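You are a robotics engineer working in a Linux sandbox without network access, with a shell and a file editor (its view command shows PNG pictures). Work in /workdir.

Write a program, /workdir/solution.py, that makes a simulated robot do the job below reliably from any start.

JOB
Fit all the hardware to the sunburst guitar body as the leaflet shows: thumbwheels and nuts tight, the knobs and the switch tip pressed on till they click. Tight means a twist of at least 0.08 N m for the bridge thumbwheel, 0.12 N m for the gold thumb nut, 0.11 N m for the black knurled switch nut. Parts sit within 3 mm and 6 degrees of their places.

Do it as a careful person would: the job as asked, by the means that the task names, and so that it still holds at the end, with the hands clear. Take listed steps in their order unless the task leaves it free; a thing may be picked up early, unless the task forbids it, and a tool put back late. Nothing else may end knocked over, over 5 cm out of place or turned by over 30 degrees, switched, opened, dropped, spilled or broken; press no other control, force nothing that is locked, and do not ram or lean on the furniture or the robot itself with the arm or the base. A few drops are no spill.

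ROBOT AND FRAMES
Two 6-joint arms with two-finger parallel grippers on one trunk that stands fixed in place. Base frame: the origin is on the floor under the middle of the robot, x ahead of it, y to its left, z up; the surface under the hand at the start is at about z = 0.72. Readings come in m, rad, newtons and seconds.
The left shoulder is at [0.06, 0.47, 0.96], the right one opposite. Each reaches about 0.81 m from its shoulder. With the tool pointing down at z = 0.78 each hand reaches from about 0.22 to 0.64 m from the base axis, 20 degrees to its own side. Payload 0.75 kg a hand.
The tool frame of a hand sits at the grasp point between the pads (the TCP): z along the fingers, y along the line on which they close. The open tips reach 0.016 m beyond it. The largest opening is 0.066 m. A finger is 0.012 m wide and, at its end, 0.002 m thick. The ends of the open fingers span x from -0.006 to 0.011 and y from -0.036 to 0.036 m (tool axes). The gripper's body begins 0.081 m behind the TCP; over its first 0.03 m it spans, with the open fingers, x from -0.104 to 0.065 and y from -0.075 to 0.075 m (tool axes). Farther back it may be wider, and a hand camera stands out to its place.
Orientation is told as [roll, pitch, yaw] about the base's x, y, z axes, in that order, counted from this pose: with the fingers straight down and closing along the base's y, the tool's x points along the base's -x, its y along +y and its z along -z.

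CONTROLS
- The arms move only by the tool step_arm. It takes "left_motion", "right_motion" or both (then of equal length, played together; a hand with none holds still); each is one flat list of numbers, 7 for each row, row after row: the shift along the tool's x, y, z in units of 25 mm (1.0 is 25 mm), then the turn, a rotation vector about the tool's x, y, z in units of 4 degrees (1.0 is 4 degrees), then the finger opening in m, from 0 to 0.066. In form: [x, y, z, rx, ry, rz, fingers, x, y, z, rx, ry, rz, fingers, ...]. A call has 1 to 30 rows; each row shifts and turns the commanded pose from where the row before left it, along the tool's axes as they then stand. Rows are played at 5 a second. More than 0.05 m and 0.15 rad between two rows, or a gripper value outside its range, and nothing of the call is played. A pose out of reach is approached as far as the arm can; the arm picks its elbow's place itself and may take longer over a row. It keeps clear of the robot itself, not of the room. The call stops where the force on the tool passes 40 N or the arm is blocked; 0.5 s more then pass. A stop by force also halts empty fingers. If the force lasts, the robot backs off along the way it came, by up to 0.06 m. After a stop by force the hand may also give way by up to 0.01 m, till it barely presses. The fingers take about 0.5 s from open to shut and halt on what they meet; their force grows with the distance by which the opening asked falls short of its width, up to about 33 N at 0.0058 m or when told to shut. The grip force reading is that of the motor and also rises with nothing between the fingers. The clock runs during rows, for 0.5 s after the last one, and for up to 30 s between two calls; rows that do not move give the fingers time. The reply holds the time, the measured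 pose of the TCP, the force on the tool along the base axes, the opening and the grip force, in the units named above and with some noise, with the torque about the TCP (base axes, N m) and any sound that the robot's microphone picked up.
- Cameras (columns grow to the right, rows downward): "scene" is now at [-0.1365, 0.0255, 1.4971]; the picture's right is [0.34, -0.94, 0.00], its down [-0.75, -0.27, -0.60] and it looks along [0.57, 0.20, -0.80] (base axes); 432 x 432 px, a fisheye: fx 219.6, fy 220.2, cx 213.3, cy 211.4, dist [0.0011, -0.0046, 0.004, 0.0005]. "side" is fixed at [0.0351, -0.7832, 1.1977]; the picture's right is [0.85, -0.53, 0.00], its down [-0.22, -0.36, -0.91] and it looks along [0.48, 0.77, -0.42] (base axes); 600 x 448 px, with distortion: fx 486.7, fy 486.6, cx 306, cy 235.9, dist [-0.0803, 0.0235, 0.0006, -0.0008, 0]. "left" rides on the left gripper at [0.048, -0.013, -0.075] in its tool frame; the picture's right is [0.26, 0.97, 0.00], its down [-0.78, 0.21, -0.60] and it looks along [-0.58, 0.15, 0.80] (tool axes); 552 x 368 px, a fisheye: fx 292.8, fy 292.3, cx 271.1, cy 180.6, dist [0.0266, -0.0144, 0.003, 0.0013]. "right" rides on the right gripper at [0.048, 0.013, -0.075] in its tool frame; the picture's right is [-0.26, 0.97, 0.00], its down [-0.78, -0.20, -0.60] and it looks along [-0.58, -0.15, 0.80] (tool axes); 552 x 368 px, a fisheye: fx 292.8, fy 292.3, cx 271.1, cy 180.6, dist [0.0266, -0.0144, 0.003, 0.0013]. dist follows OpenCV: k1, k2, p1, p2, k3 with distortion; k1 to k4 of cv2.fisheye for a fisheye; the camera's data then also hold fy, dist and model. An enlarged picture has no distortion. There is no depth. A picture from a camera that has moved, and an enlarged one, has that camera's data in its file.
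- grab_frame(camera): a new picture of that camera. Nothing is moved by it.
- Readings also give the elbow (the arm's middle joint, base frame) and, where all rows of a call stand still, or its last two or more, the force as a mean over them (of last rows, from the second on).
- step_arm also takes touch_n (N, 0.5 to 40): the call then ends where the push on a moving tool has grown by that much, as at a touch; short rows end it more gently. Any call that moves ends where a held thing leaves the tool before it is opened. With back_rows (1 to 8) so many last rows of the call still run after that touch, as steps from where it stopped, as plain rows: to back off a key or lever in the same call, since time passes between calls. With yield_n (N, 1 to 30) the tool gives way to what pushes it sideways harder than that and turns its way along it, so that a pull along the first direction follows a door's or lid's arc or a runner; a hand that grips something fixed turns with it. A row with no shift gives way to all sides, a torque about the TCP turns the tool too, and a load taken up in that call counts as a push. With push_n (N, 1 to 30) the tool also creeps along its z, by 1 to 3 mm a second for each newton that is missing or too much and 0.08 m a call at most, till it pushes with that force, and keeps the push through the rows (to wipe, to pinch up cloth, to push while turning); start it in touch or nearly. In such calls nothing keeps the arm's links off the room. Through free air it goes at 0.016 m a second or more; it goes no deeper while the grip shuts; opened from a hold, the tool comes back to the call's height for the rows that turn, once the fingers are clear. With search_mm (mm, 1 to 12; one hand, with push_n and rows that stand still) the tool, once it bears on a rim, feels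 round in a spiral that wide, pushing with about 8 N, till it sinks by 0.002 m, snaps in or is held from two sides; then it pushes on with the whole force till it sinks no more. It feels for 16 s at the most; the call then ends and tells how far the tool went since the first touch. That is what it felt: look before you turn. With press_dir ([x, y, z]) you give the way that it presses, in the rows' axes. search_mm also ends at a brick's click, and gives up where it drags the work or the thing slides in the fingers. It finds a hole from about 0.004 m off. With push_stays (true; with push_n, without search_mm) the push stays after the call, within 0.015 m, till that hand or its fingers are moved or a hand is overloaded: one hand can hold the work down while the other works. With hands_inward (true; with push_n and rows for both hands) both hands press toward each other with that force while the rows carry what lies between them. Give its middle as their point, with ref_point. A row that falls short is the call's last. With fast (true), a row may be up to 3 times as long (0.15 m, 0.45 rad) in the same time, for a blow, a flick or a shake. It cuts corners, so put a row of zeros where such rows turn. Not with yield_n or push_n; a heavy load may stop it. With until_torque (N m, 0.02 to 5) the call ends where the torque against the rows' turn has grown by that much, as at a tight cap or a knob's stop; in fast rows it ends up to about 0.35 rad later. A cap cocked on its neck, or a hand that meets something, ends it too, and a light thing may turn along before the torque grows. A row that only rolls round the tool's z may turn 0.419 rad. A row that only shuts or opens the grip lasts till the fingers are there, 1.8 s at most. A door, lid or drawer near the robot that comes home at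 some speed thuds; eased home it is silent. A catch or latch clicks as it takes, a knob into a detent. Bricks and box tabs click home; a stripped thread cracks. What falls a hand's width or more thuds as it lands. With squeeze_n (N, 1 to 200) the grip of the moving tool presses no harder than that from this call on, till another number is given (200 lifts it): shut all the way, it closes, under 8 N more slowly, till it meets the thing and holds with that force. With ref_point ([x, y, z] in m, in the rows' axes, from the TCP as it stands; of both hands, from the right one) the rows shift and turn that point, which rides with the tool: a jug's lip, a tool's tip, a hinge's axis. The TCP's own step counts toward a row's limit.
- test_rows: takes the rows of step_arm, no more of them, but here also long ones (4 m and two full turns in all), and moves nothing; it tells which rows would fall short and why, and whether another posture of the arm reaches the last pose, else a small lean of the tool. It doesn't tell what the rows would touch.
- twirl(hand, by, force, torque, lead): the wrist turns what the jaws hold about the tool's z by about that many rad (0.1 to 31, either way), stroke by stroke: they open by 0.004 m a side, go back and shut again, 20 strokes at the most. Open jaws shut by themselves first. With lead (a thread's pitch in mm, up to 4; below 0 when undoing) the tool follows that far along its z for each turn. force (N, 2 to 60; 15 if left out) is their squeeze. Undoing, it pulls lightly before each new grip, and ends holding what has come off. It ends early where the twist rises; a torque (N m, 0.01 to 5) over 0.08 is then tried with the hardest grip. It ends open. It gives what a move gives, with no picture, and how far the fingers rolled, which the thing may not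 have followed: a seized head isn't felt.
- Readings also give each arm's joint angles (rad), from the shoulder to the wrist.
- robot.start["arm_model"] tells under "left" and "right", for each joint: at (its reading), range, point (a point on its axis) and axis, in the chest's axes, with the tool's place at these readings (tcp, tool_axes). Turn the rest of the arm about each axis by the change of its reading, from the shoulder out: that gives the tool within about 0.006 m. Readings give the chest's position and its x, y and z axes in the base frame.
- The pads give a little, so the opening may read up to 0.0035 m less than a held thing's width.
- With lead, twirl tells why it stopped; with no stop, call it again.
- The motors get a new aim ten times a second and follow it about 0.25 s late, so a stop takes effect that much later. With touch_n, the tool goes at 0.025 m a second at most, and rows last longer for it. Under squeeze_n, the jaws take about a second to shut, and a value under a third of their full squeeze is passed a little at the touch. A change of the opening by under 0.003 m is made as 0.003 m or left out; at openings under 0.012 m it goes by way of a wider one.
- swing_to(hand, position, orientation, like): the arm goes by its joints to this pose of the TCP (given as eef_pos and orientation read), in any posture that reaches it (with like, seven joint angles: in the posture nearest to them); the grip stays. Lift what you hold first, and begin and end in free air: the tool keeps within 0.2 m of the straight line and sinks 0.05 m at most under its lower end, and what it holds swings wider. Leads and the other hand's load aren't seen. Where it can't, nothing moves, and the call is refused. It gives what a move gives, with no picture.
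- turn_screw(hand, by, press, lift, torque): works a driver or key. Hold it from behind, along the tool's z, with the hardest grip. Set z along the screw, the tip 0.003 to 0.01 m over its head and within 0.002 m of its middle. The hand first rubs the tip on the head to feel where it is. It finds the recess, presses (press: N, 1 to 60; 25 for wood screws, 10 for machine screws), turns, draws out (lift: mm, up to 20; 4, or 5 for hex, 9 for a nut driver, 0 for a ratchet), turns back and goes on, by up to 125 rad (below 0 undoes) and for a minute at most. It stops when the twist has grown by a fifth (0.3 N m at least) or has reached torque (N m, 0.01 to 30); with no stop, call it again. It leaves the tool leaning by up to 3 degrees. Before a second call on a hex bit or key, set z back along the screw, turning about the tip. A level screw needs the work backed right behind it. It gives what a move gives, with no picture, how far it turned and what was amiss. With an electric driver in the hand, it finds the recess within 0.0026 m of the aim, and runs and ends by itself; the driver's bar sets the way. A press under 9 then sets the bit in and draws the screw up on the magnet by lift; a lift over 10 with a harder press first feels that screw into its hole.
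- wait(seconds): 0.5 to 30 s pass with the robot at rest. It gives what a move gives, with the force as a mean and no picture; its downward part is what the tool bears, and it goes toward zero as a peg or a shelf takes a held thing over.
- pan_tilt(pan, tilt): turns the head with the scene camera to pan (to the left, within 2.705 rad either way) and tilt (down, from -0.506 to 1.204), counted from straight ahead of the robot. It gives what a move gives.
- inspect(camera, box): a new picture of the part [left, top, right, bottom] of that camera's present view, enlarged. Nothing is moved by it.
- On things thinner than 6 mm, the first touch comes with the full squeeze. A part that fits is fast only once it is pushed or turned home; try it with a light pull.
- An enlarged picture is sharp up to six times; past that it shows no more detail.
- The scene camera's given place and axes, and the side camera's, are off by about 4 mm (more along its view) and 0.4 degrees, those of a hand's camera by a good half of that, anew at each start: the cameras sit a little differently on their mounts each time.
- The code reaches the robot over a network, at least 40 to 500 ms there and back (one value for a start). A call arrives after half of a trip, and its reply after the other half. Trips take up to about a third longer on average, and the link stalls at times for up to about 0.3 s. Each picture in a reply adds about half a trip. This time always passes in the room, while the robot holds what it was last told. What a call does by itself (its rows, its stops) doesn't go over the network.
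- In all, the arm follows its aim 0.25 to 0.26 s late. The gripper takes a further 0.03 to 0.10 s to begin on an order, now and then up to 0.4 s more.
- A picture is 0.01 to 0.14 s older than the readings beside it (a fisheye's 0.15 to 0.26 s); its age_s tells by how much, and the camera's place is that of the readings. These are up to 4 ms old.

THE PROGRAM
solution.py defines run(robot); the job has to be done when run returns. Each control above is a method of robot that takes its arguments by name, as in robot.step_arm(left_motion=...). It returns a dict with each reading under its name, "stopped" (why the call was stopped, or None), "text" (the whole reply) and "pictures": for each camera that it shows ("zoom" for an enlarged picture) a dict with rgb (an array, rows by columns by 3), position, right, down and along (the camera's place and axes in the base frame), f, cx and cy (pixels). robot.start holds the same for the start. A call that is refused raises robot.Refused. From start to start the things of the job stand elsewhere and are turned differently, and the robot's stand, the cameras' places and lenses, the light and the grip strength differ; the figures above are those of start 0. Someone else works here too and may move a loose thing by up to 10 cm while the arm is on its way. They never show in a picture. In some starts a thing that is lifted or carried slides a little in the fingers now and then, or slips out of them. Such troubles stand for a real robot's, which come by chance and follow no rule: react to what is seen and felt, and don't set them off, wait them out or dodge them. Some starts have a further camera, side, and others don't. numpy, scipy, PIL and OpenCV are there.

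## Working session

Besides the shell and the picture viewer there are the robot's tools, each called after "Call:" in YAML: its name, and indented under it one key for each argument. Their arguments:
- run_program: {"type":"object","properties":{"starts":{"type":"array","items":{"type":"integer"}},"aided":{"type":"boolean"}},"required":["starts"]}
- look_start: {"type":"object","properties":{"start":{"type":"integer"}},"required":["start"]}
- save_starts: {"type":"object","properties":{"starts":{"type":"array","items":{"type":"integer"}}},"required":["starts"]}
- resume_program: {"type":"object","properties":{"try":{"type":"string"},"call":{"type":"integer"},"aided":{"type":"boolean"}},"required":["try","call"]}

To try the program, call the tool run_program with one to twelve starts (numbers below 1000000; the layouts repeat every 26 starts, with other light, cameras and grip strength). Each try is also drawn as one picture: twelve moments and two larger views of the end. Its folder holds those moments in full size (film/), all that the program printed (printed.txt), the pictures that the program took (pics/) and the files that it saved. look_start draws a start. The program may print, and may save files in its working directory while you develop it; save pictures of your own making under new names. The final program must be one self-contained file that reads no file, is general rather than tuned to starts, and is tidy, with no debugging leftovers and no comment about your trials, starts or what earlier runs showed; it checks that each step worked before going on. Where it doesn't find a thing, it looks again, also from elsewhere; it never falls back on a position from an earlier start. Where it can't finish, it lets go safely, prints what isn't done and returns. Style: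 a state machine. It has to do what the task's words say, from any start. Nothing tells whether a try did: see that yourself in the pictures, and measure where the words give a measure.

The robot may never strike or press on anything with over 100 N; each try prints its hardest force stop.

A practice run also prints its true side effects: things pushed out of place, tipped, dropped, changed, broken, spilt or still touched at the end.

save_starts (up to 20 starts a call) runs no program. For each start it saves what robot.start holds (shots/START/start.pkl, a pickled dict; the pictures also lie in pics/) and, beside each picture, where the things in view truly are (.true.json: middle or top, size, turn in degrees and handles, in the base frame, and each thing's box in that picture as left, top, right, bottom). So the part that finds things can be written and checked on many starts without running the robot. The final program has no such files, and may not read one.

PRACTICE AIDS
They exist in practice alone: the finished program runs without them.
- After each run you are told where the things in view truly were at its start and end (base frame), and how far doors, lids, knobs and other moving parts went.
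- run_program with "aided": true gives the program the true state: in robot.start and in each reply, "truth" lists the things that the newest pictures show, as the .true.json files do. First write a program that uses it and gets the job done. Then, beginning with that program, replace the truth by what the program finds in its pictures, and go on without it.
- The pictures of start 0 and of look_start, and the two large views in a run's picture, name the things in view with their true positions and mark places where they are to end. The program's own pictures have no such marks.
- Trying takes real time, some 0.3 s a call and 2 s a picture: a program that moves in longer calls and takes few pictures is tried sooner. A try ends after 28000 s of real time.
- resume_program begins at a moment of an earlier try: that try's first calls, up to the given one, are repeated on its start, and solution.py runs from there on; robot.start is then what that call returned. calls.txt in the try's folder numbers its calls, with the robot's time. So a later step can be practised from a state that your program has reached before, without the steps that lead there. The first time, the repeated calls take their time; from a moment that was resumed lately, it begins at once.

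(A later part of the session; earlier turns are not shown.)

Call:
run_program:
  starts: [29,32,35,36,38,56,28,39,30,34,37,33]

```text
start 29: the program ran to its end; ended at 484 s after 395 calls; force stops 0; side effects: none; picture: runs/024_start29/film.png
truly, at the start (base frame, m): cream twin-coil pickup middle [0.429, 0.526, 0.742], turned 88.0 degrees; pickup ring middle [0.607, 0.512, 0.733], turned -177.0 degrees; black twin-coil pickup middle [0.505, 0.419, 0.742], turned 50.0 degrees; pickup ring middle [0.525, 0.518, 0.733], turned -90.0 degrees; narrow copper coil middle [0.404, 0.393, 0.742], turned 82.0 degrees; white coil cover middle [0.356, 0.493, 0.736], turned -19.0 degrees; six-saddle bridge middle [0.62, -0.19, 0.736], turned -90.0 degrees; gold tailpiece middle [0.634, -0.271, 0.735], turned -81.0 degrees; cream switch washer middle [0.435, -0.155, 0.738], turned -90.0 degrees; barrel jack middle [0.468, -0.28, 0.743], turned -170.0 degrees; bridge thumbwheel middle [0.611, -0.151, 0.732], turned 114.0 degrees; gold thumb nut middle [0.464, -0.243, 0.735], turned -177.0 degrees; bridge thumbwheel middle [0.585, -0.224, 0.732], turned -160.0 degrees; gold thumb nut middle [0.358, -0.305, 0.735], turned -137.0 degrees; amber speed knob middle [0.385, -0.155, 0.736], turned -90.0 degrees; amber speed knob middle [0.539, -0.174, 0.736], turned -133.0 degrees
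truly, at the end (base frame, m): cream twin-coil pickup middle [0.429, 0.526, 0.742], turned 88.0 degrees; pickup ring middle [0.607, 0.512, 0.733], turned -177.0 degrees; black twin-coil pickup middle [0.505, 0.419, 0.742], turned 50.0 degrees; pickup ring middle [0.525, 0.518, 0.733], turned -90.0 degrees; narrow copper coil middle [0.404, 0.393, 0.742], turned 82.0 degrees; white coil cover middle [0.356, 0.493, 0.736], turned -19.0 degrees; six-saddle bridge middle [0.62, -0.19, 0.736], turned -90.0 degrees; gold tailpiece middle [0.634, -0.271, 0.735], turned -81.0 degrees; cream switch washer middle [0.435, -0.155, 0.738], turned -90.0 degrees; barrel jack middle [0.468, -0.28, 0.743], turned -170.0 degrees; bridge thumbwheel middle [0.611, -0.151, 0.732], turned 114.0 degrees; gold thumb nut middle [0.464, -0.243, 0.735], turned -177.0 degrees; bridge thumbwheel middle [0.585, -0.224, 0.732], turned -160.0 degrees; gold thumb nut middle [0.358, -0.305, 0.735], turned -137.0 degrees; amber speed knob middle [0.385, -0.155, 0.736], turned -90.0 degrees; amber speed knob middle [0.539, -0.174, 0.736], turned -133.0 degrees
switch tip: the part has turned in the fingers
switch tip: the part has turned in the fingers
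switch tip: the part has turned in the fingers
switch tip: the part has turned in the fingers
switch tip: the part has turned in the fingers
Fitted: switch tip
All the hardware is fitted.

start 32: the program ran to its end; ended at 515 s after 295 calls; force stops 0; side effects: none; picture: runs/024_start32/film.png
truly, at the start (base frame, m): cream twin-coil pickup middle [0.618, 0.382, 0.742], turned -69.0 degrees; pickup ring middle [0.572, 0.46, 0.733], turned 79.0 degrees; black twin-coil pickup middle [0.525, 0.385, 0.742], turned -90.0 degrees; pickup ring middle [0.458, 0.48, 0.733], turned -11.0 degrees; narrow copper coil middle [0.366, 0.366, 0.742], turned -106.0 degrees; white coil cover middle [0.389, 0.45, 0.736], turned 8.0 degrees; six-saddle bridge middle [0.62, -0.24, 0.736], turned -90.0 degrees; gold tailpiece middle [0.638, -0.321, 0.735], turned -30.0 degrees; cream switch washer middle [0.435, -0.205, 0.738], turned -90.0 degrees; barrel jack middle [0.548, -0.344, 0.743], turned -79.0 degrees; bridge thumbwheel middle [0.466, -0.249, 0.732], turned 171.0 degrees; gold thumb nut middle [0.341, -0.224, 0.726], turned 48.0 degrees; bridge thumbwheel middle [0.492, -0.286, 0.732], turned -177.0 degrees; gold thumb nut middle [0.503, -0.357, 0.735], turned 35.0 degrees; amber speed knob middle [0.582, -0.199, 0.736], turned -174.0 degrees; amber speed knob middle [0.402, -0.264, 0.736], turned -57.0 degrees
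truly, at the end (base frame, m): cream twin-coil pickup middle [0.618, 0.382, 0.742], turned -69.0 degrees; pickup ring middle [0.572, 0.46, 0.733], turned 79.0 degrees; black twin-coil pickup middle [0.525, 0.385, 0.742], turned -90.0 degrees; pickup ring middle [0.458, 0.48, 0.733], turned -11.0 degrees; narrow copper coil middle [0.366, 0.366, 0.742], turned -106.0 degrees; white coil cover middle [0.389, 0.45, 0.736], turned 8.0 degrees; six-saddle bridge middle [0.62, -0.24, 0.736], turned -90.0 degrees; gold tailpiece middle [0.638, -0.321, 0.735], turned -30.0 degrees; cream switch washer middle [0.435, -0.205, 0.738], turned -90.0 degrees; barrel jack middle [0.548, -0.344, 0.743], turned -79.0 degrees; bridge thumbwheel middle [0.466, -0.249, 0.732], turned 171.0 degrees; gold thumb nut middle [0.341, -0.224, 0.726], turned 48.0 degrees; bridge thumbwheel middle [0.492, -0.286, 0.732], turned -177.0 degrees; gold thumb nut middle [0.503, -0.357, 0.735], turned 35.0 degrees; amber speed knob middle [0.582, -0.199, 0.736], turned -174.0 degrees; amber speed knob middle [0.402, -0.264, 0.736], turned -57.0 degrees
switch tip: the part has turned in the fingers
switch tip: the part has turned in the fingers
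switch tip: the part has turned in the fingers
switch tip: stopped in row 3 (right hand): the held thing left the tool; the commanded pose is now the measured one
Fitted: switch tip
All the hardware is fitted.

start 35: the program ran to its end; ended at 614 s after 521 calls; force stops 0; side effects: none; picture: runs/024_start35/film.png
truly, at the start (base frame, m): cream twin-coil pickup middle [0.677, 0.264, 0.742], turned 146.0 degrees; pickup ring middle [0.69, 0.368, 0.733], turned -90.0 degrees; black twin-coil pickup middle [0.521, 0.263, 0.742], turned 156.0 degrees; pickup ring middle [0.534, 0.385, 0.733], turned 60.0 degrees; narrow copper coil middle [0.432, 0.252, 0.742], turned 96.0 degrees; white coil cover middle [0.419, 0.368, 0.736], turned -179.0 degrees; six-saddle bridge middle [0.67, -0.34, 0.736], turned -90.0 degrees; gold tailpiece middle [0.699, -0.397, 0.735], turned 126.0 degrees; cream switch washer middle [0.485, -0.305, 0.738], turned -90.0 degrees; barrel jack middle [0.585, -0.448, 0.743], turned -69.0 degrees; bridge thumbwheel middle [0.715, -0.298, 0.732], turned -97.0 degrees; gold thumb nut middle [0.424, -0.319, 0.735], turned -9.0 degrees; bridge thumbwheel middle [0.636, -0.3, 0.732], turned 24.0 degrees; gold thumb nut middle [0.665, -0.479, 0.735], turned -18.0 degrees; amber speed knob middle [0.496, -0.373, 0.736], turned 70.0 degrees; amber speed knob middle [0.439, -0.375, 0.736], turned 162.0 degrees
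truly, at the end (base frame, m): cream twin-coil pickup middle [0.677, 0.264, 0.742], turned 146.0 degrees; pickup ring middle [0.69, 0.368, 0.733], turned -90.0 degrees; black twin-coil pickup middle [0.521, 0.263, 0.742], turned 156.0 degrees; pickup ring middle [0.534, 0.385, 0.733], turned 60.0 degrees; narrow copper coil middle [0.432, 0.252, 0.742], turned 96.0 degrees; white coil cover middle [0.419, 0.368, 0.736], turned -179.0 degrees; six-saddle bridge middle [0.67, -0.34, 0.736], turned -90.0 degrees; gold tailpiece middle [0.699, -0.397, 0.735], turned 126.0 degrees; cream switch washer middle [0.485, -0.305, 0.738], turned -90.0 degrees; barrel jack middle [0.585, -0.448, 0.743], turned -69.0 degrees; bridge thumbwheel middle [0.715, -0.298, 0.732], turned -97.0 degrees; gold thumb nut middle [0.424, -0.319, 0.735], turned -9.0 degrees; bridge thumbwheel middle [0.636, -0.3, 0.732], turned 24.0 degrees; gold thumb nut middle [0.665, -0.479, 0.735], turned -17.0 degrees; amber speed knob middle [0.496, -0.373, 0.736], turned 70.0 degrees; amber speed knob middle [0.439, -0.375, 0.736], turned 162.0 degrees
switch tip: the part has turned in the fingers
switch tip: the part has turned in the fingers
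switch tip: the part has turned in the fingers
switch tip: the part has turned in the fingers
switch tip: the part has turned in the fingers
switch tip: the part has turned in the fingers
switch tip: the part has turned in the fingers
switch tip: the part has turned in the fingers
switch tip: the part has turned in the fingers
switch tip: the part has turned in the fingers
Not done: switch tip
All the hardware is fitted.

start 36: the program ran to its end; ended at 603 s after 320 calls; force stops 3, the hardest at 40 N; side effects: none; picture: runs/024_start36/film.png
truly, at the start (base frame, m): cream twin-coil pickup middle [0.516, 0.392, 0.742], turned -91.0 degrees; pickup ring middle [0.54, 0.468, 0.733], turned -90.0 degrees; black twin-coil pickup middle [0.398, 0.362, 0.742], turned -81.0 degrees; pickup ring middle [0.403, 0.47, 0.733], turned 166.0 degrees; narrow copper coil middle [0.323, 0.407, 0.742], turned 174.0 degrees; white coil cover middle [0.267, 0.379, 0.736], turned 42.0 degrees; six-saddle bridge middle [0.483, -0.262, 0.736], turned -112.0 degrees; gold tailpiece middle [0.52, -0.315, 0.735], turned -90.0 degrees; cream switch washer middle [0.335, -0.205, 0.738], turned -90.0 degrees; barrel jack middle [0.337, -0.366, 0.743], turned -168.0 degrees; bridge thumbwheel middle [0.409, -0.251, 0.732], turned 102.0 degrees; gold thumb nut middle [0.238, -0.265, 0.726], turned -126.0 degrees; bridge thumbwheel middle [0.447, -0.208, 0.732], turned -12.0 degrees; gold thumb nut middle [0.299, -0.333, 0.735], turned -27.0 degrees; amber speed knob middle [0.285, -0.205, 0.736], turned -90.0 degrees; amber speed knob middle [0.229, -0.199, 0.732], turned -88.0 degrees
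truly, at the end (base frame, m): cream twin-coil pickup middle [0.516, 0.392, 0.742], turned -91.0 degrees; pickup ring middle [0.54, 0.468, 0.733], turned -90.0 degrees; black twin-coil pickup middle [0.398, 0.362, 0.742], turned -81.0 degrees; pickup ring middle [0.403, 0.47, 0.733], turned 166.0 degrees; narrow copper coil middle [0.323, 0.407, 0.742], turned 174.0 degrees; white coil cover middle [0.267, 0.379, 0.736], turned 42.0 degrees; six-saddle bridge middle [0.483, -0.262, 0.736], turned -112.0 degrees; gold tailpiece middle [0.52, -0.315, 0.735], turned -90.0 degrees; cream switch washer middle [0.335, -0.205, 0.738], turned -90.0 degrees; barrel jack middle [0.337, -0.366, 0.743], turned -168.0 degrees; bridge thumbwheel middle [0.409, -0.251, 0.732], turned 102.0 degrees; gold thumb nut middle [0.238, -0.265, 0.726], turned -126.0 degrees; bridge thumbwheel middle [0.447, -0.208, 0.732], turned -12.0 degrees; gold thumb nut middle [0.299, -0.333, 0.735], turned -27.0 degrees; amber speed knob middle [0.285, -0.205, 0.736], turned -90.0 degrees; amber speed knob middle [0.229, -0.199, 0.732], turned -88.0 degrees
Fitted: switch nut
switch tip: the part has gone down beside its seat
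switch tip: stopped in row 5 (right hand): the force on the tool passed its limit at 40 N (the readings are from after the stop); the commanded pose is now the measured one
switch tip: stopped in row 5 (right hand): the force on the tool passed its limit at 40 N (the readings are from after the stop); the commanded pose is now the measured one
switch tip: stopped in row 6 (right hand): the force on the tool passed its limit at 40 N (the readings are from after the stop); the commanded pose is now the measured one
Fitted: switch tip
All the hardware is fitted.

start 38: the program ran to its end; ended at 779 s after 375 calls; force stops 1, the hardest at 40 N; side effects: none; picture: runs/024_start38/film.png
truly, at the start (base frame, m): cream twin-coil pickup middle [0.613, 0.291, 0.742], turned -149.0 degrees; pickup ring middle [0.64, 0.368, 0.733], turned -90.0 degrees; black twin-coil pickup middle [0.478, 0.264, 0.742], turned 166.0 degrees; pickup ring middle [0.471, 0.363, 0.733], turned 64.0 degrees; narrow copper coil middle [0.369, 0.275, 0.742], turned 14.0 degrees; white coil cover middle [0.38, 0.37, 0.736], turned 8.0 degrees; six-saddle bridge middle [0.659, -0.318, 0.736], turned 74.0 degrees; gold tailpiece middle [0.658, -0.38, 0.735], turned 115.0 degrees; cream switch washer middle [0.435, -0.305, 0.738], turned -90.0 degrees; barrel jack middle [0.539, -0.495, 0.729], turned -163.0 degrees; bridge thumbwheel middle [0.399, -0.355, 0.732], turned -16.0 degrees; gold thumb nut middle [0.462, -0.421, 0.735], turned 99.0 degrees; bridge thumbwheel middle [0.339, -0.333, 0.723], turned 38.0 degrees; gold thumb nut middle [0.621, -0.448, 0.735], turned -64.0 degrees; amber speed knob middle [0.385, -0.305, 0.736], turned -90.0 degrees; amber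 speed knob middle [0.332, -0.421, 0.727], turned 14.0 degrees
truly, at the end (base frame, m): cream twin-coil pickup middle [0.613, 0.291, 0.742], turned -149.0 degrees; pickup ring middle [0.64, 0.368, 0.733], turned -90.0 degrees; black twin-coil pickup middle [0.478, 0.264, 0.742], turned 166.0 degrees; pickup ring middle [0.471, 0.363, 0.733], turned 64.0 degrees; narrow copper coil middle [0.369, 0.275, 0.742], turned 14.0 degrees; white coil cover middle [0.38, 0.37, 0.736], turned 8.0 degrees; six-saddle bridge middle [0.659, -0.318, 0.736], turned 74.0 degrees; gold tailpiece middle [0.658, -0.38, 0.735], turned 115.0 degrees; cream switch washer middle [0.435, -0.305, 0.738], turned -90.0 degrees; barrel jack middle [0.539, -0.495, 0.729], turned -163.0 degrees; bridge thumbwheel middle [0.399, -0.355, 0.732], turned -16.0 degrees; gold thumb nut middle [0.462, -0.421, 0.735], turned 99.0 degrees; bridge thumbwheel middle [0.339, -0.333, 0.723], turned 38.0 degrees; gold thumb nut middle [0.621, -0.448, 0.735], turned -64.0 degrees; amber speed knob middle [0.385, -0.305, 0.736], turned -90.0 degrees; amber speed knob middle [0.332, -0.421, 0.727], turned 14.0 degrees
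switch tip: stopped in row 3 (right hand): the force on the tool passed its limit at 40 N (the readings are from after the stop); the commanded pose is now the measured one
switch tip: the fingers closed on 3 mm, not on 10 mm
Not done: switch tip
All the hardware is fitted.

start 56: the program ran to its end; ended at 478 s after 239 calls; force stops 0; side effects: none; picture: runs/024_start56/film.png
truly, at the start (base frame, m): cream twin-coil pickup middle [0.687, 0.208, 0.742], turned 76.0 degrees; pickup ring middle [0.69, 0.318, 0.733], turned -90.0 degrees; black twin-coil pickup middle [0.534, 0.24, 0.742], turned 3.0 degrees; pickup ring middle [0.575, 0.318, 0.733], turned -90.0 degrees; narrow copper coil middle [0.461, 0.211, 0.742], turned 92.0 degrees; white coil cover middle [0.445, 0.334, 0.736], turned -113.0 degrees; six-saddle bridge middle [0.623, -0.367, 0.736], turned -94.0 degrees; gold tailpiece middle [0.67, -0.465, 0.735], turned -90.0 degrees; cream switch washer middle [0.485, -0.355, 0.738], turned -90.0 degrees; barrel jack middle [0.664, -0.521, 0.743], turned 175.0 degrees; bridge thumbwheel middle [0.638, -0.429, 0.732], turned -29.0 degrees; gold thumb nut middle [0.452, -0.415, 0.735], turned 13.0 degrees; bridge thumbwheel middle [0.696, -0.363, 0.732], turned -122.0 degrees; gold thumb nut middle [0.578, -0.493, 0.735], turned -92.0 degrees; amber speed knob middle [0.392, -0.354, 0.732], turned 68.0 degrees; amber speed knob middle [0.457, -0.456, 0.736], turned -29.0 degrees
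truly, at the end (base frame, m): cream twin-coil pickup middle [0.687, 0.208, 0.742], turned 76.0 degrees; pickup ring middle [0.69, 0.318, 0.733], turned -90.0 degrees; black twin-coil pickup middle [0.534, 0.24, 0.742], turned 3.0 degrees; pickup ring middle [0.575, 0.318, 0.733], turned -90.0 degrees; narrow copper coil middle [0.461, 0.211, 0.742], turned 92.0 degrees; white coil cover middle [0.445, 0.334, 0.736], turned -113.0 degrees; six-saddle bridge middle [0.623, -0.367, 0.736], turned -94.0 degrees; gold tailpiece middle [0.67, -0.465, 0.735], turned -90.0 degrees; cream switch washer middle [0.485, -0.355, 0.738], turned -90.0 degrees; barrel jack middle [0.664, -0.521, 0.743], turned 175.0 degrees; bridge thumbwheel middle [0.638, -0.429, 0.732], turned -29.0 degrees; gold thumb nut middle [0.452, -0.415, 0.735], turned 13.0 degrees; bridge thumbwheel middle [0.696, -0.363, 0.732], turned -122.0 degrees; gold thumb nut middle [0.578, -0.493, 0.735], turned -92.0 degrees; amber speed knob middle [0.392, -0.354, 0.732], turned 69.0 degrees; amber speed knob middle [0.457, -0.456, 0.736], turned -29.0 degrees
switch tip: the hand is held up
switch tip: the hand is held up
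switch tip: the hand is held up
switch tip: the hand is held up
switch tip: the hand is held up
switch tip: the hand is held up
switch tip: the hand is held up
Not done: switch tip
All the hardware is fitted.

start 28: the program ran to its end; ended at 183 s after 112 calls; force stops 0; side effects: none; picture: runs/024_start28/film.png
truly, at the start (base frame, m): cream twin-coil pickup middle [0.394, 0.211, 0.742], turned -151.0 degrees; pickup ring middle [0.54, 0.318, 0.733], turned -90.0 degrees; black twin-coil pickup middle [0.27, 0.254, 0.742], turned 106.0 degrees; pickup ring middle [0.425, 0.318, 0.733], turned -90.0 degrees; narrow copper coil middle [0.333, 0.256, 0.742], turned -2.0 degrees; white coil cover middle [0.544, 0.225, 0.736], turned 113.0 degrees; six-saddle bridge middle [0.52, -0.39, 0.736], turned -90.0 degrees; gold tailpiece middle [0.52, -0.465, 0.735], turned -90.0 degrees; cream switch washer middle [0.335, -0.355, 0.738], turned -90.0 degrees; barrel jack middle [0.519, -0.528, 0.743], turned -130.0 degrees; bridge thumbwheel middle [0.445, -0.355, 0.732], turned 134.0 degrees; gold thumb nut middle [0.492, -0.422, 0.735], turned -46.0 degrees; bridge thumbwheel middle [0.297, -0.416, 0.732], turned 76.0 degrees; gold thumb nut middle [0.474, -0.513, 0.735], turned -119.0 degrees; amber speed knob middle [0.336, -0.405, 0.736], turned -10.0 degrees; amber speed knob middle [0.23, -0.4, 0.727], turned -10.0 degrees
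truly, at the end (base frame, m): cream twin-coil pickup middle [0.394, 0.211, 0.742], turned -151.0 degrees; pickup ring middle [0.54, 0.318, 0.733], turned -90.0 degrees; black twin-coil pickup middle [0.27, 0.254, 0.742], turned 105.0 degrees; pickup ring middle [0.425, 0.318, 0.733], turned -90.0 degrees; narrow copper coil middle [0.333, 0.256, 0.742], turned -2.0 degrees; white coil cover middle [0.544, 0.225, 0.736], turned 113.0 degrees; six-saddle bridge middle [0.52, -0.39, 0.736], turned -90.0 degrees; gold tailpiece middle [0.52, -0.465, 0.735], turned -90.0 degrees; cream switch washer middle [0.335, -0.355, 0.738], turned -90.0 degrees; barrel jack middle [0.519, -0.528, 0.743], turned -131.0 degrees; bridge thumbwheel middle [0.445, -0.355, 0.732], turned 134.0 degrees; gold thumb nut middle [0.492, -0.422, 0.735], turned -46.0 degrees; bridge thumbwheel middle [0.297, -0.416, 0.732], turned 76.0 degrees; gold thumb nut middle [0.474, -0.513, 0.735], turned -119.0 degrees; amber speed knob middle [0.336, -0.405, 0.736], turned -10.0 degrees; amber speed knob middle [0.23, -0.4, 0.727], turned -10.0 degrees
Fitted: switch tip
All the hardware is fitted.

start 39: the program ran to its end; ended at 374 s after 198 calls; force stops 2, the hardest at 40 N; side effects: none; picture: runs/024_start39/film.png
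truly, at the start (base frame, m): cream twin-coil pickup middle [0.563, 0.253, 0.742], turned -126.0 degrees; pickup ring middle [0.59, 0.368, 0.733], turned -90.0 degrees; black twin-coil pickup middle [0.452, 0.296, 0.742], turned 75.0 degrees; pickup ring middle [0.475, 0.368, 0.733], turned -90.0 degrees; narrow copper coil middle [0.323, 0.283, 0.742], turned 69.0 degrees; white coil cover middle [0.336, 0.386, 0.736], turned 43.0 degrees; six-saddle bridge middle [0.592, -0.327, 0.736], turned -88.0 degrees; gold tailpiece middle [0.57, -0.415, 0.735], turned -90.0 degrees; cream switch washer middle [0.385, -0.305, 0.738], turned -90.0 degrees; barrel jack middle [0.419, -0.494, 0.729], turned 167.0 degrees; bridge thumbwheel middle [0.373, -0.342, 0.732], turned 161.0 degrees; gold thumb nut middle [0.599, -0.362, 0.735], turned 103.0 degrees; bridge thumbwheel middle [0.287, -0.385, 0.723], turned -81.0 degrees; gold thumb nut middle [0.474, -0.445, 0.735], turned -42.0 degrees; amber speed knob middle [0.528, -0.37, 0.736], turned 87.0 degrees; amber speed knob middle [0.335, -0.401, 0.736], turned -90.0 degrees
truly, at the end (base frame, m): cream twin-coil pickup middle [0.563, 0.253, 0.742], turned -126.0 degrees; pickup ring middle [0.59, 0.368, 0.733], turned -90.0 degrees; black twin-coil pickup middle [0.452, 0.296, 0.742], turned 75.0 degrees; pickup ring middle [0.475, 0.368, 0.733], turned -90.0 degrees; narrow copper coil middle [0.323, 0.283, 0.742], turned 69.0 degrees; white coil cover middle [0.336, 0.386, 0.736], turned 43.0 degrees; six-saddle bridge middle [0.592, -0.327, 0.736], turned -88.0 degrees; gold tailpiece middle [0.57, -0.415, 0.735], turned -90.0 degrees; cream switch washer middle [0.385, -0.305, 0.738], turned -90.0 degrees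; barrel jack middle [0.419, -0.494, 0.729], turned 167.0 degrees; bridge thumbwheel middle [0.373, -0.342, 0.732], turned 161.0 degrees; gold thumb nut middle [0.599, -0.362, 0.735], turned 103.0 degrees; bridge thumbwheel middle [0.287, -0.385, 0.723], turned -81.0 degrees; gold thumb nut middle [0.474, -0.445, 0.735], turned -42.0 degrees; amber speed knob middle [0.528, -0.37, 0.736], turned 87.0 degrees; amber speed knob middle [0.335, -0.401, 0.736], turned -90.0 degrees
switch tip: stopped in row 3 (right hand): the held thing left the tool; the commanded pose is now the measured one
switch tip: the part has gone down beside its seat
switch tip: stopped in row 6 (right hand): the force on the tool passed its limit at 40 N (the readings are from after the stop); the commanded pose is now the measured one
switch tip: stopped in row 3 (right hand): the force on the tool passed its limit at 40 N (the readings are from after the stop); the commanded pose is now the measured one
Fitted: switch tip
All the hardware is fitted.

start 30: the program ran to its end; ended at 864 s after 592 calls; force stops 1, the hardest at 40 N; side effects: none; picture: runs/024_start30/film.png
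truly, at the start (base frame, m): cream twin-coil pickup middle [0.687, 0.208, 0.742], turned 76.0 degrees; pickup ring middle [0.69, 0.318, 0.733], turned -90.0 degrees; black twin-coil pickup middle [0.534, 0.24, 0.742], turned 3.0 degrees; pickup ring middle [0.575, 0.318, 0.733], turned -90.0 degrees; narrow copper coil middle [0.461, 0.211, 0.742], turned 92.0 degrees; white coil cover middle [0.445, 0.334, 0.736], turned -113.0 degrees; six-saddle bridge middle [0.623, -0.367, 0.736], turned -94.0 degrees; gold tailpiece middle [0.67, -0.465, 0.735], turned -90.0 degrees; cream switch washer middle [0.485, -0.355, 0.738], turned -90.0 degrees; barrel jack middle [0.664, -0.521, 0.743], turned 175.0 degrees; bridge thumbwheel middle [0.638, -0.429, 0.732], turned -29.0 degrees; gold thumb nut middle [0.452, -0.415, 0.735], turned 13.0 degrees; bridge thumbwheel middle [0.696, -0.363, 0.732], turned -122.0 degrees; gold thumb nut middle [0.578, -0.493, 0.735], turned -92.0 degrees; amber speed knob middle [0.392, -0.354, 0.732], turned 68.0 degrees; amber speed knob middle [0.457, -0.456, 0.736], turned -29.0 degrees
truly, at the end (base frame, m): cream twin-coil pickup middle [0.687, 0.208, 0.742], turned 76.0 degrees; pickup ring middle [0.69, 0.318, 0.733], turned -90.0 degrees; black twin-coil pickup middle [0.534, 0.24, 0.742], turned 3.0 degrees; pickup ring middle [0.575, 0.318, 0.733], turned -90.0 degrees; narrow copper coil middle [0.461, 0.211, 0.742], turned 92.0 degrees; white coil cover middle [0.445, 0.334, 0.736], turned -113.0 degrees; six-saddle bridge middle [0.623, -0.367, 0.736], turned -94.0 degrees; gold tailpiece middle [0.67, -0.465, 0.735], turned -90.0 degrees; cream switch washer middle [0.485, -0.355, 0.738], turned -90.0 degrees;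 barrel jack middle [0.664, -0.521, 0.743], turned 175.0 degrees; bridge thumbwheel middle [0.638, -0.429, 0.732], turned -29.0 degrees; gold thumb nut middle [0.452, -0.415, 0.735], turned 13.0 degrees; bridge thumbwheel middle [0.696, -0.363, 0.732], turned -122.0 degrees; gold thumb nut middle [0.578, -0.493, 0.735], turned -92.0 degrees; amber speed knob middle [0.39, -0.354, 0.732], turned 70.0 degrees; amber speed knob middle [0.457, -0.456, 0.736], turned -29.0 degrees
Fitted: switch nut
switch tip: the part has turned in the fingers
switch tip: the part has turned in the fingers
switch tip: the part has turned in the fingers
switch tip: the part has turned in the fingers
switch tip: stopped in row 3 (right hand): the force on the tool passed its limit at 40 N (the readings are from after the stop); the commanded pose is now the measured one
Fitted: switch tip
All the hardware is fitted.

start 34: the program ran to its end; ended at 1027 s after 633 calls; force stops 0; side effects: none; picture: runs/024_start34/film.png
truly, at the start (base frame, m): cream twin-coil pickup middle [0.64, 0.285, 0.742], turned -90.0 degrees; pickup ring middle [0.64, 0.368, 0.733], turned -90.0 degrees; black twin-coil pickup middle [0.433, 0.238, 0.742], turned -89.0 degrees; pickup ring middle [0.504, 0.373, 0.733], turned -19.0 degrees; narrow copper coil middle [0.401, 0.305, 0.742], turned 119.0 degrees; white coil cover middle [0.514, 0.259, 0.736], turned -39.0 degrees; six-saddle bridge middle [0.62, -0.34, 0.736], turned -90.0 degrees; gold tailpiece middle [0.659, -0.413, 0.735], turned -14.0 degrees; cream switch washer middle [0.435, -0.305, 0.738], turned -90.0 degrees; barrel jack middle [0.608, -0.453, 0.743], turned -173.0 degrees; bridge thumbwheel middle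 [0.332, -0.398, 0.723], turned 138.0 degrees; gold thumb nut middle [0.553, -0.295, 0.735], turned -90.0 degrees; bridge thumbwheel middle [0.497, -0.395, 0.732], turned -113.0 degrees; gold thumb nut middle [0.426, -0.475, 0.735], turned -128.0 degrees; amber speed knob middle [0.34, -0.301, 0.732], turned 109.0 degrees; amber speed knob middle [0.427, -0.419, 0.736], turned 51.0 degrees
truly, at the end (base frame, m): cream twin-coil pickup middle [0.64, 0.285, 0.742], turned -90.0 degrees; pickup ring middle [0.64, 0.368, 0.733], turned -90.0 degrees; black twin-coil pickup middle [0.433, 0.238, 0.742], turned -89.0 degrees; pickup ring middle [0.504, 0.373, 0.733], turned -19.0 degrees; narrow copper coil middle [0.401, 0.305, 0.742], turned 119.0 degrees; white coil cover middle [0.514, 0.259, 0.736], turned -39.0 degrees; six-saddle bridge middle [0.62, -0.34, 0.736], turned -90.0 degrees; gold tailpiece middle [0.659, -0.413, 0.735], turned -14.0 degrees; cream switch washer middle [0.435, -0.305, 0.738], turned -90.0 degrees; barrel jack middle [0.608, -0.453, 0.743], turned -173.0 degrees; bridge thumbwheel middle [0.332, -0.398, 0.723], turned 138.0 degrees; gold thumb nut middle [0.553, -0.295, 0.735], turned -90.0 degrees; bridge thumbwheel middle [0.497, -0.395, 0.732], turned -113.0 degrees; gold thumb nut middle [0.426, -0.475, 0.735], turned -128.0 degrees; amber speed knob middle [0.339, -0.301, 0.732], turned 110.0 degrees; amber speed knob middle [0.427, -0.419, 0.736], turned 51.0 degrees
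switch tip: the part does not find its seat
switch tip: the part is not seen in the fingers
switch tip: the part has turned in the fingers
switch tip: the part is not seen in the fingers
switch tip: the fingers closed on 3 mm, not on 10 mm
switch tip: the part has turned in the fingers
switch tip: the fingers do not get round the part
Not done: switch tip
All the hardware is fitted.

start 37: the program ran to its end; ended at 941 s after 566 calls; force stops 0; side effects: none; picture: runs/024_start37/film.png
truly, at the start (base frame, m): cream twin-coil pickup middle [0.678, 0.265, 0.742], turned -65.0 degrees; pickup ring middle [0.69, 0.368, 0.733], turned -90.0 degrees; black twin-coil pickup middle [0.407, 0.268, 0.742], turned -103.0 degrees; pickup ring middle [0.575, 0.368, 0.733], turned -90.0 degrees; narrow copper coil middle [0.491, 0.284, 0.742], turned -150.0 degrees; white coil cover middle [0.46, 0.368, 0.736], turned -90.0 degrees; six-saddle bridge middle [0.615, -0.332, 0.736], turned 0.0 degrees; gold tailpiece middle [0.67, -0.415, 0.735], turned -90.0 degrees; cream switch washer middle [0.485, -0.305, 0.738], turned -90.0 degrees; barrel jack middle [0.552, -0.473, 0.743], turned -55.0 degrees; bridge thumbwheel middle [0.475, -0.338, 0.732], turned -42.0 degrees; gold thumb nut middle [0.704, -0.297, 0.735], turned 34.0 degrees; bridge thumbwheel middle [0.448, -0.406, 0.732], turned 107.0 degrees; gold thumb nut middle [0.597, -0.451, 0.735], turned 152.0 degrees; amber speed knob middle [0.403, -0.315, 0.736], turned -15.0 degrees; amber speed knob middle [0.404, -0.427, 0.736], turned 60.0 degrees
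truly, at the end (base frame, m): cream twin-coil pickup middle [0.678, 0.265, 0.742], turned -65.0 degrees; pickup ring middle [0.69, 0.368, 0.733], turned -90.0 degrees; black twin-coil pickup middle [0.407, 0.268, 0.742], turned -103.0 degrees; pickup ring middle [0.575, 0.368, 0.733], turned -90.0 degrees; narrow copper coil middle [0.491, 0.284, 0.742], turned -150.0 degrees; white coil cover middle [0.46, 0.368, 0.736], turned -90.0 degrees; six-saddle bridge middle [0.615, -0.332, 0.736], turned 0.0 degrees; gold tailpiece middle [0.67, -0.415, 0.735], turned -90.0 degrees; cream switch washer middle [0.485, -0.305, 0.738], turned -90.0 degrees; barrel jack middle [0.552, -0.473, 0.743], turned -55.0 degrees; bridge thumbwheel middle [0.475, -0.338, 0.732], turned -42.0 degrees; gold thumb nut middle [0.704, -0.297, 0.735], turned 34.0 degrees; bridge thumbwheel middle [0.448, -0.406, 0.732], turned 107.0 degrees; gold thumb nut middle [0.597, -0.451, 0.735], turned 152.0 degrees; amber speed knob middle [0.403, -0.315, 0.736], turned -15.0 degrees; amber speed knob middle [0.404, -0.427, 0.736], turned 59.0 degrees
switch tip: the part has turned in the fingers
switch tip: the part has turned in the fingers
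switch tip: the part has turned in the fingers
switch tip: the part has turned in the fingers
Not done: switch tip
All the hardware is fitted.

start 33: the program ran to its end; ended at 511 s after 282 calls; force stops 0; side effects: none; picture: runs/024_start33/film.png
truly, at the start (base frame, m): cream twin-coil pickup middle [0.54, 0.285, 0.742], turned -90.0 degrees; pickup ring middle [0.54, 0.368, 0.733], turned -90.0 degrees; black twin-coil pickup middle [0.425, 0.285, 0.742], turned -90.0 degrees; pickup ring middle [0.416, 0.386, 0.733], turned 152.0 degrees; narrow copper coil middle [0.337, 0.285, 0.742], turned -120.0 degrees; white coil cover middle [0.255, 0.295, 0.736], turned -35.0 degrees; six-saddle bridge middle [0.434, -0.415, 0.736], turned -12.0 degrees; gold tailpiece middle [0.52, -0.415, 0.735], turned -90.0 degrees; cream switch washer middle [0.335, -0.305, 0.738], turned -90.0 degrees; barrel jack middle [0.525, -0.459, 0.743], turned -81.0 degrees; bridge thumbwheel middle [0.24, -0.296, 0.723], turned 127.0 degrees; gold thumb nut middle [0.241, -0.393, 0.726], turned -74.0 degrees; bridge thumbwheel middle [0.539, -0.35, 0.732], turned -10.0 degrees; gold thumb nut middle [0.479, -0.462, 0.735], turned 166.0 degrees; amber speed knob middle [0.285, -0.305, 0.736], turned -90.0 degrees; amber speed knob middle [0.285, -0.401, 0.736], turned -90.0 degrees
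truly, at the end (base frame, m): cream twin-coil pickup middle [0.54, 0.284, 0.742], turned -90.0 degrees; pickup ring middle [0.54, 0.367, 0.733], turned -90.0 degrees; black twin-coil pickup middle [0.425, 0.284, 0.742], turned -90.0 degrees; pickup ring middle [0.416, 0.385, 0.733], turned 152.0 degrees; narrow copper coil middle [0.337, 0.285, 0.742], turned -120.0 degrees; white coil cover middle [0.255, 0.295, 0.736], turned -35.0 degrees; six-saddle bridge middle [0.433, -0.416, 0.736], turned -12.0 degrees; gold tailpiece middle [0.519, -0.416, 0.735], turned -90.0 degrees; cream switch washer middle [0.334, -0.305, 0.738], turned -90.0 degrees; barrel jack middle [0.524, -0.46, 0.743], turned -81.0 degrees; bridge thumbwheel middle [0.24, -0.296, 0.723], turned 127.0 degrees; gold thumb nut middle [0.241, -0.393, 0.726], turned -74.0 degrees; bridge thumbwheel middle [0.538, -0.351, 0.732], turned -10.0 degrees; gold thumb nut middle [0.478, -0.463, 0.735], turned 166.0 degrees; amber speed knob middle [0.284, -0.305, 0.736], turned -90.0 degrees; amber speed knob middle [0.284, -0.401, 0.736], turned -90.0 degrees
switch tip: the fingers closed on 4 mm, not on 10 mm
Not done: switch tip
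All the hardware is fitted.
```

```bash
cd /workdir; cat dev/lg.sh; for s in 35; do echo == $s; W=170 dev/lg.sh 024_start$s 'STATE|MISHAP|PLAN|STATUS|HELD|WAY|CHECK|LYING' | head -90; done
```

```text
#!/bin/bash
# lg.sh run [pattern]
grep -a "${2:-^STATE\|^STATUS\|^PLAN\|^WAY\|^STROKE\|^CHECK\|^MISHAP\|^HELD\|^LYING\|^STOCK\|^BODY\|heard}" /workdir/runs/$1/log.txt | sed 's/  */ /g' | cut -c1-${W:-170}
== 35
```

```bash
cd /workdir && cat src/j_plan.py; grep -n "switch tip" -A14 src/d_models.py | head -60
```

```text
# ---------------------------------------------------------------- planning grasps

REACH, HOVER, STOP_COST, BLOCKED = 0.598, 0.03, 3.0, 20.0
JOINT_MARGINS = np.array([0.1, 0.025, 0.05, 0.1, 0.1, 0.1])
TILTS = np.array([0, 8, 15, 22, 28, 34, 40, 46, 52, -10, -20, -28, -35]) * DEG
SIDE_TILTS = np.r_[48, 55, 61, 75:150:7.5, -45:-150:-7.5] * DEG
SKEWS = (0, -16, 16, -30, 30)
HAND_BODY = Shape()
HAND_BODY.solid(box_core(86, 75, (-18, 0)), 0, -125, -76)
HAND_CORNERS = np.array([(x, y, z) for x in np.linspace(-104, 68, 5) for y in (-75, 0, 75) for z in (-76, -125)]) * MM
HAND_OUTLINE = np.array([(x, side * y, z) for side in (-1, 1) for x, y, z in (
    (-60, 76, -76), (66, 76, -76), (-114, 72, -115), (40, 72, -115), (-55, 0, -190), (55, 0, -190),
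    (-39, 39, -190), (39, 39, -190), (0, 55, -190), (3, 36, 16))]) * MM


@functools.lru_cache(maxsize=80)
def finger_points(gap):
    """Points on the fingers, their tips a gap (mm) apart."""
    sections, points = np.array(FINGER)[::-1], []
    for z in (16, 13, 10, 6, 1, -5, -13, -24, -33, -42, -60):
        low, high, inner, outer = (np.interp(z, sections[:, 0], column) for column in sections[:, 1:].T)
        for y in (inner, outer) if z < 16 else (outer,):
            points += [(x, side * (y + gap / 2), z) for side in (-1, 1)
                       for x in np.linspace(low, high, 4 if z > 0 else 6)]
    return np.array(points) * MM


class Grasp:
    """A way to hold a part: the tool's pose in the part's frame, the width between the fingers, a handicap.

    Only an exact grasp serves to fit the part. One that squares may be made askew: the fingers turn the part.
    """

    def __init__(self, tool, width, handicap=0.0, exact=True, squares=False):
        self.tool, self.width, self.handicap, self.exact, self.squares = tool, width, handicap, exact, squares


def skewed_width(kind, skew):
    return kind.grip_width / np.cos(skew) + 12 * MM * abs(np.tan(skew))


@functools.lru_cache(maxsize=None)
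def grasps_of(kind):
    """Grasps from above; for a long part also off its middle, for one that can lie also by its side or its ends."""
    grasps, width = [], kind.grip_width
    for tilt in TILTS:
        x, beyond = 3.2 + 5 * np.clip(tilt / (38 * DEG), -1, 1), max(0, tilt / DEG - 38) / 10
        corner = max((8.2 - x) * math.sin(tilt), (x + 1.8) * math.sin(-tilt))
        tool = hand_pose((beyond * MM, 0, kind.grip_low + corner * MM), 0, tilt) @ shift(-x * MM, 0, -16 * MM)
        grasps.append(Grasp(tool, width, squares=not kind.round))
        for along in () if kind.round else (-12, 12, -23):
            grasps.append(Grasp(shift(along * MM) @ tool, width, abs(along) / 12, abs(along) < 15))
        for side in (-1, 1) if kind.name == "pickup ring" and tilt > 10 * DEG else ():
            grasps.append(Grasp(pose(rot_z(side * math.pi / 2), (40.1 * MM, 0, 0)) @ tool, 8.4 * MM, 2, False))
    for tilt in SIDE_TILTS if len(kind.leans) > 1 else ():
        depth = min(kind.half[0] - 1.5 * MM, 5.5 * MM) - 5 * MM * abs(math.cos(tilt))
        exact = abs(tilt) < 70 * DEG
        height = kind.grip_low + 5 * MM * abs(math.sin(tilt)) if exact else min(kind.height / 2, 8.5 * MM)
        tool = hand_pose((depth * np.sign(tilt), 0, height), 0, tilt) @ shift(-3.2 * MM, 0, -16 * MM)
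        grasps.append(Grasp(tool, width, 0.3, exact))
    for side in (-1, 1) if len(kind.leans) > 1 else ():
        tool = hand_pose((min(kind.half[0] - 1.5 * MM, 5.5 * MM), 0, kind.height / 2), 0, math.pi / 2)
        grasps.append(Grasp(tool @ pose(rot_z(side * math.pi / 2)) @ shift(-3.2 * MM, 0, -16 * MM), kind.height, 2, False))
    return grasps


def pushers_of(kind):
    """Ways of resting the fingertips, a little apart and leaning sideways, astride the top of a part."""
    return [Grasp(hand_pose((-2.4 * MM * math.sin(tilt), 0, kind.height - (5 - 3.9 * math.cos(tilt)) * MM), 0, tilt)
                  @ pose(rot_z(side * math.pi / 2)) @ shift(-3.2 * MM, 0, -16 * MM), 0.0)
            for tilt in TILTS[:8] for side in (-1, 1)]


def spins(kind, T, picking):
    """The poses of a part that look alike or, if picking, lie askew to those; their slopes and their skews."""
    if not kind.round:
        turns, skews = np.array([(turn, skew * DEG) for turn in (0, math.pi) for skew in SKEWS if picking or not skew]).T
        return np.array([T @ pose(rot_z(turn)) for turn in turns + skews]), 0 * skews, skews
    level = math.atan2(T[2, 1], T[2, 0])
    poses = np.array([T @ pose(rot_z(level + turn * DEG)) for turn in range(0, 360, 15)])
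    poses = poses[abs(poses[:, 2, 1]) < 0.28]
    return poses, abs(poses[:, 2, 1]), np.zeros(len(poses))


def posture_costs(arm, T):
    """How awkward poses of the tool are for an arm; infinite where they are out of its reach."""
    chain, joints = arm.chain, arm.joints_for(T)
    stretch = np.maximum(chain.stretch(T), chain.stretch(raised(T, HOVER)))
    spare = (np.minimum(joints - chain.range[:, 0], chain.range[:, 1] - joints) / JOINT_MARGINS).min(-1)
    tilt = np.arccos(np.clip(-T[..., 2, 2], -1, 1)) / DEG
    unsteady = 0.25 / (1 - (np.minimum(stretch, REACH) / (chain.upper + chain.fore)) ** 2)
    cost = (tilt / 25) ** 2 + 0.1 * joints[..., 5] ** 2 + np.maximum(0, unsteady - 1.25) + np.maximum(0, 3 - spare)
    return np.where((0.2 < stretch) & (stretch < REACH) & (spare > 1) & (joints[..., 4] > 0.3) & (tilt < 64), cost, np.inf)


def meets_robot(arm, T):
    """Whether the robot would refuse a pose of the tool as too near its own body."""
    read = arm.chain.forward(arm.joints_for(T))
    points = carry(read, HAND_OUTLINE)
    return read[0, 3] - arm.chain.hand * read[0, 2] < 0.205 or ((points[:, 0] < 0.18) & (points[:, 2] < 0.88)).any()


class Room:
    """What a hand has to keep clear of near a point."""

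    def __init__(self, world, point, but=None):
        self.world, self.things, points = world, Solids(), [carry(world.body(), world.fittings.edges[::12, :3])]
        if np.linalg.norm(point - world.body()[:3, 3]) < 0.3:
            self.things.add(world.fittings.solids, world.body())
        for part in world.parts:
            T = world.pose_of(part)
            if part is not but:
                points.append(carry(T, part.kind.skin[::12]))
                if np.linalg.norm(T[:3, 3] - point) < 0.07 + part.kind.radius:
                    self.things.add([part.kind.hull], T)
        self.points = np.vstack(points)
        self.bulk = Solids().add(HAND_BODY.solids, np.eye(4))

    def cost(self, arm, T, gap):
        """Nothing where the hand has plenty of room, much where it touches a thing, infinite where it cannot be."""
        fingers, corners = carry(T, finger_points(round(gap / MM))), carry(T, HAND_CORNERS)
        points = np.vstack([fingers, corners])
        heights = points[:, 2] - self.world.support(points, 1)
        brushes = heights.min() < 0.2 * MM
        x, _, z = carry(inv(self.world.board()), points).T
        if (brushes and (points[:, 2] - self.world.support(points, -2)).min() < -1.5 * MM
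                or (x - 0.4 * z).max() > LEAFLET_FOOT or T[0, 3] < 0.42 and meets_robot(arm, T)):
            return math.inf
        bulk = min(heights[len(fingers):].min(), self.bulk.distance(carry(inv(T), self.points)).min()) / MM
        room = self.things.distance(fingers).min() / MM
        return (max(0, 5 - room) ** 2 + max(0, 12 - bulk)) / 8 + BLOCKED * ((room < 0.3) + 0.5 * brushes + 2 * (bulk < 0))


class Hold:
    """An arm's grasp on a part in one pose: its cost, the fingers' opening, their skew, and the ends of a stroke."""

    def __init__(self, cost=math.inf, arm=None, grasp=None, pose=None, gap=None, skew=0.0, bearings=None):
        self.cost, self.arm, self.grasp, self.pose = cost, arm, grasp, pose
        self.gap, self.skew, self.bearings = gap, skew, bearings


class Stop:
    """A pose in which a part lies or is to lie, in the frame of the board or the body."""

    def __init__(self, world, part, parent, local, step=None):
        self.world, self.kind, self.parent, self.local, self.step = world, part.kind, parent, local, step
        self.room, self.to_go = Room(world, self.pose()[:3, 3], part), 0.0 if step else math.inf

    def pose(self):
        return self.world.frame(self.parent) @ self.local

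    def holds(self, arm, grasps, picking=False):
        """The best hold on the part here for each grasp, with its pose in the same frame as this stop's."""
        poses, slopes, skews = spins(self.kind, self.pose(), picking)
        costs = posture_costs(arm, poses @ np.array([grasp.tool for grasp in grasps])[:, None])
        holds = []
        for grasp, row in zip(grasps, (2 if self.step else 1) * costs + 8 * slopes + 6 * abs(skews)):
            row[(skews != 0) & (not grasp.squares)] = math.inf
            if self.step and not grasp.exact or row.min() == math.inf:
                holds.append(Hold())
            elif self.step and self.step.pitch:
                holds.append(self.stroke(arm, grasp))
            else:
                holds.append(self.hold(arm, grasp, poses, skews, row))
        return holds

    def hold(self, arm, grasp, poses, skews, costs):
        best = Hold()
        for i in np.argsort(costs):
            width = skewed_width(self.kind, skews[i]) if skews[i] else grasp.width
            for rank, spare in enumerate((6,) if self.step else (12, 7)):
                gap = min(width + spare * MM, OPEN)
                if costs[i] + 0.8 * rank < best.cost - 0.05 and gap > width + 5 * MM:
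                    cost = costs[i] + 0.8 * rank + self.room.cost(arm, poses[i] @ grasp.tool, gap)
                    if cost < best.cost:
                        best = Hold(cost, arm, grasp, inv(self.world.frame(self.parent)) @ poses[i], gap, skews[i])
        return best

    def stroke(self, arm, grasp):
        """The hold at the start of the best stroke by which a grasp can tighten the part: long, but not awkward."""
        bearings, gap = np.arange(360, -360, -6) * DEG, grasp.width + 8 * MM
        tools = self.world.body() @ np.array([pose(rot_z(bearing), self.local[:3, 3]) for bearing in bearings[:60]]) @ grasp.tool
        costs = np.tile([cost + (self.room.cost(arm, T, gap) if cost < math.inf else 0)
                         for T, cost in zip(tools, posture_costs(arm, tools))], 2)
        best, run = [], []
        for i, cost in enumerate(costs):
            run = run + [i] if cost < BLOCKED else []
            best = max(best, run, key=len)
        if len(best) < 5:
            return Hold()
        price = lambda run: 0.9 * costs[run].mean() + 0.6 * costs[run].max() + 0.3 * self.step.turns * 60 / (len(run) - 1)
        best = min((best[trim:len(best) - trim] for trim in range(max(0, len(best) - 48) // 2, (len(best) - 3) // 2)), key=price)
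        first, last = bearings[best[0]], bearings[best[-1]]
        return Hold(price(best), arm, grasp, pose(rot_z(first), self.local[:3, 3]), gap, 0.0, (first, last))


def free_places(world, part, parent, points, poses, count):
    """Stops for a part at the first few points, well apart, where one of its poses finds level and empty ground."""
    kind, frame, stops, used = part.kind, world.frame(parent), [], []
    taken = Solids().add(world.fittings.solids, world.body())
    for other in world.parts:
        if other is not part:
            taken.add([other.kind.hull], world.pose_of(other))
    hole = carry(world.body(), np.r_[JACK_HOLE, 0] * MM)
    footprint = outline(box_core(*(kind.half - kind.half[1]) / MM), kind.radius / MM if kind.round else kind.half[1] / MM, 6)
    footprint = np.c_[np.vstack([footprint[:, :2], (0, 0)]), np.ones(len(footprint) + 1)] * MM
    for point in points:
        if len(used) < count and all(np.linalg.norm(point - other) > 0.03 for other in used):
            before = len(stops)
            for turn, leaning in poses:
                spots = carry(frame @ pose(rot_z(turn), point), footprint)
                middle = spots[-1] + (spots - spots[-1]) * (1.0 if kind.round else 0.7)
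                level = min(world.support(middle + step).min() for step in ball(np.zeros(3), 8 * MM)) > frame[2, 3] - MM
                if level and taken.distance(spots).min() > 13 * MM and np.linalg.norm(spots - hole, axis=1).min() > 15 * MM:
                    stops.append(Stop(world, part, parent, resting(kind, point, turn, leaning)))
            used += [point] * (len(stops) > before)
    return stops


class Route:
    """The ways of bringing a part to its place: straight, or by setting it down for another hand or grasp."""

    def __init__(self, world, arms, part, step):
        self.world, self.arms, self.part, self.grasps = world, arms, part, grasps_of(part.kind)
        self.goal = Stop(world, part, "body", step.place(step.release), step)
        self.stops, self.table = [self.goal], {}

    def costs(self, arm, stop, picking=False):
        """For each grasp, the cost of setting the part down at a stop, or of picking it up there."""
        key = arm, stop, picking and not self.part.kind.round
        if key not in self.table:
            self.table[key] = np.array([hold.cost for hold in stop.holds(arm, self.grasps, picking)])
        return self.table[key]

    def onward(self, arm, but=None):
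        """For each grasp, the cost from holding the part in it to having it fitted."""
        costs = [self.costs(arm, stop) + stop.to_go for stop in self.stops if stop is not but]
        return np.min(costs, 0) + [grasp.handicap for grasp in self.grasps]

    def add_stops(self):
        """Adds places on the body that both arms reach, and places on the board in front of the nearer arm."""
        world, kind, T = self.world, self.part.kind, self.world.pose_of(self.part)
        away = lambda parent, grid, arm: np.linalg.norm((carry(world.frame(parent), grid) - arm.chain.shoulder)[:, :2], axis=1)
        upright = [(turn * DEG, 0.0) for turn in ((0,) if kind.round else (0, 20, -20, 40, -40, 65, -65, 90))]
        grid = np.mgrid[-150:151:10, -200:201:10, 0:1].reshape(3, -1).T * MM
        grid = grid[depth_in_body(grid[:, :2] / MM) > 22]
        grid = grid[np.argsort(np.max([away("body", grid, arm) for arm in self.arms], 0))]
        self.stops += free_places(world, self.part, "body", grid, upright, 4)
        arm = min(self.arms, key=lambda arm: abs(arm.chain.shoulder[1] - T[1, 3]))
        grid = np.mgrid[-150:151:12, 270:431:12, 0:1].reshape(3, -1).T * (MM, math.copysign(MM, arm.chain.shoulder[1]), 0)
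        grid = grid[np.argsort(abs(away("board", grid, arm) - 0.4) + 0.5 * abs(abs(grid[:, 1]) - 0.35))]
        lying = [(turn * DEG, kind.leans[1]) for turn in range(0, 360, 60) if lean(T) > 0.8 and len(kind.leans) > 1]
        self.stops += free_places(world, self.part, "board", grid, upright + lying, 2)
        for stop in self.stops[1:] * 3:
            stop.to_go = STOP_COST + min((self.onward(arm, stop) + self.costs(arm, stop, True)).min() for arm in self.arms)

    def first_hold(self):
        """The hold by which to pick the part up, or None."""
        start = Stop(self.world, self.part, self.part.parent, self.part.local)
        holds = [hold for arm in self.arms for hold in start.holds(arm, self.grasps, True)]
        total = lambda: np.concatenate([self.onward(arm) for arm in self.arms]) + [hold.cost for hold in holds]
        if total().min() > STOP_COST + 2 and len(self.stops) == 1:
            self.add_stops()
        self.cost = total().min()  #D
        return holds[total().argmin()] if total().min() < math.inf else None

    def next_stop(self, arm, grasp, set_down=False):
        """Where an arm that has the part in a grasp should take it, and the hold there; None if there is nowhere."""
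        if len(self.stops) == 1 and (set_down or self.goal.holds(arm, [grasp])[0].cost > BLOCKED):
            self.add_stops()
        ways = [(stop, stop.holds(arm, [grasp])[0]) for stop in self.stops[set_down:]]
        ways = [(stop, hold) for stop, hold in ways if hold.cost < math.inf]
        return min(ways, key=lambda way: way[1].cost + min(way[0].to_go, 1e3), default=None)
288:    Kind("switch tip", tip_shape(), 5, 5, 17, 3, leans=(90,)))}
289-COUNTS = {name: 1 + (name in ("pickup ring", "black knob", "amber knob", "thumb nut", "thumbwheel")) for name in KINDS}
290-
291-
292-class Part:
293-    """A piece of hardware. Its pose is kept in the frame of what bears it: board, body or a hand."""
294-
295-    def __init__(self, kind, parent, local, find):
296-        self.kind, self.parent, self.local, self.find = kind, parent, local, find
297-        self.fitted, self.quality = False, 0.0
```

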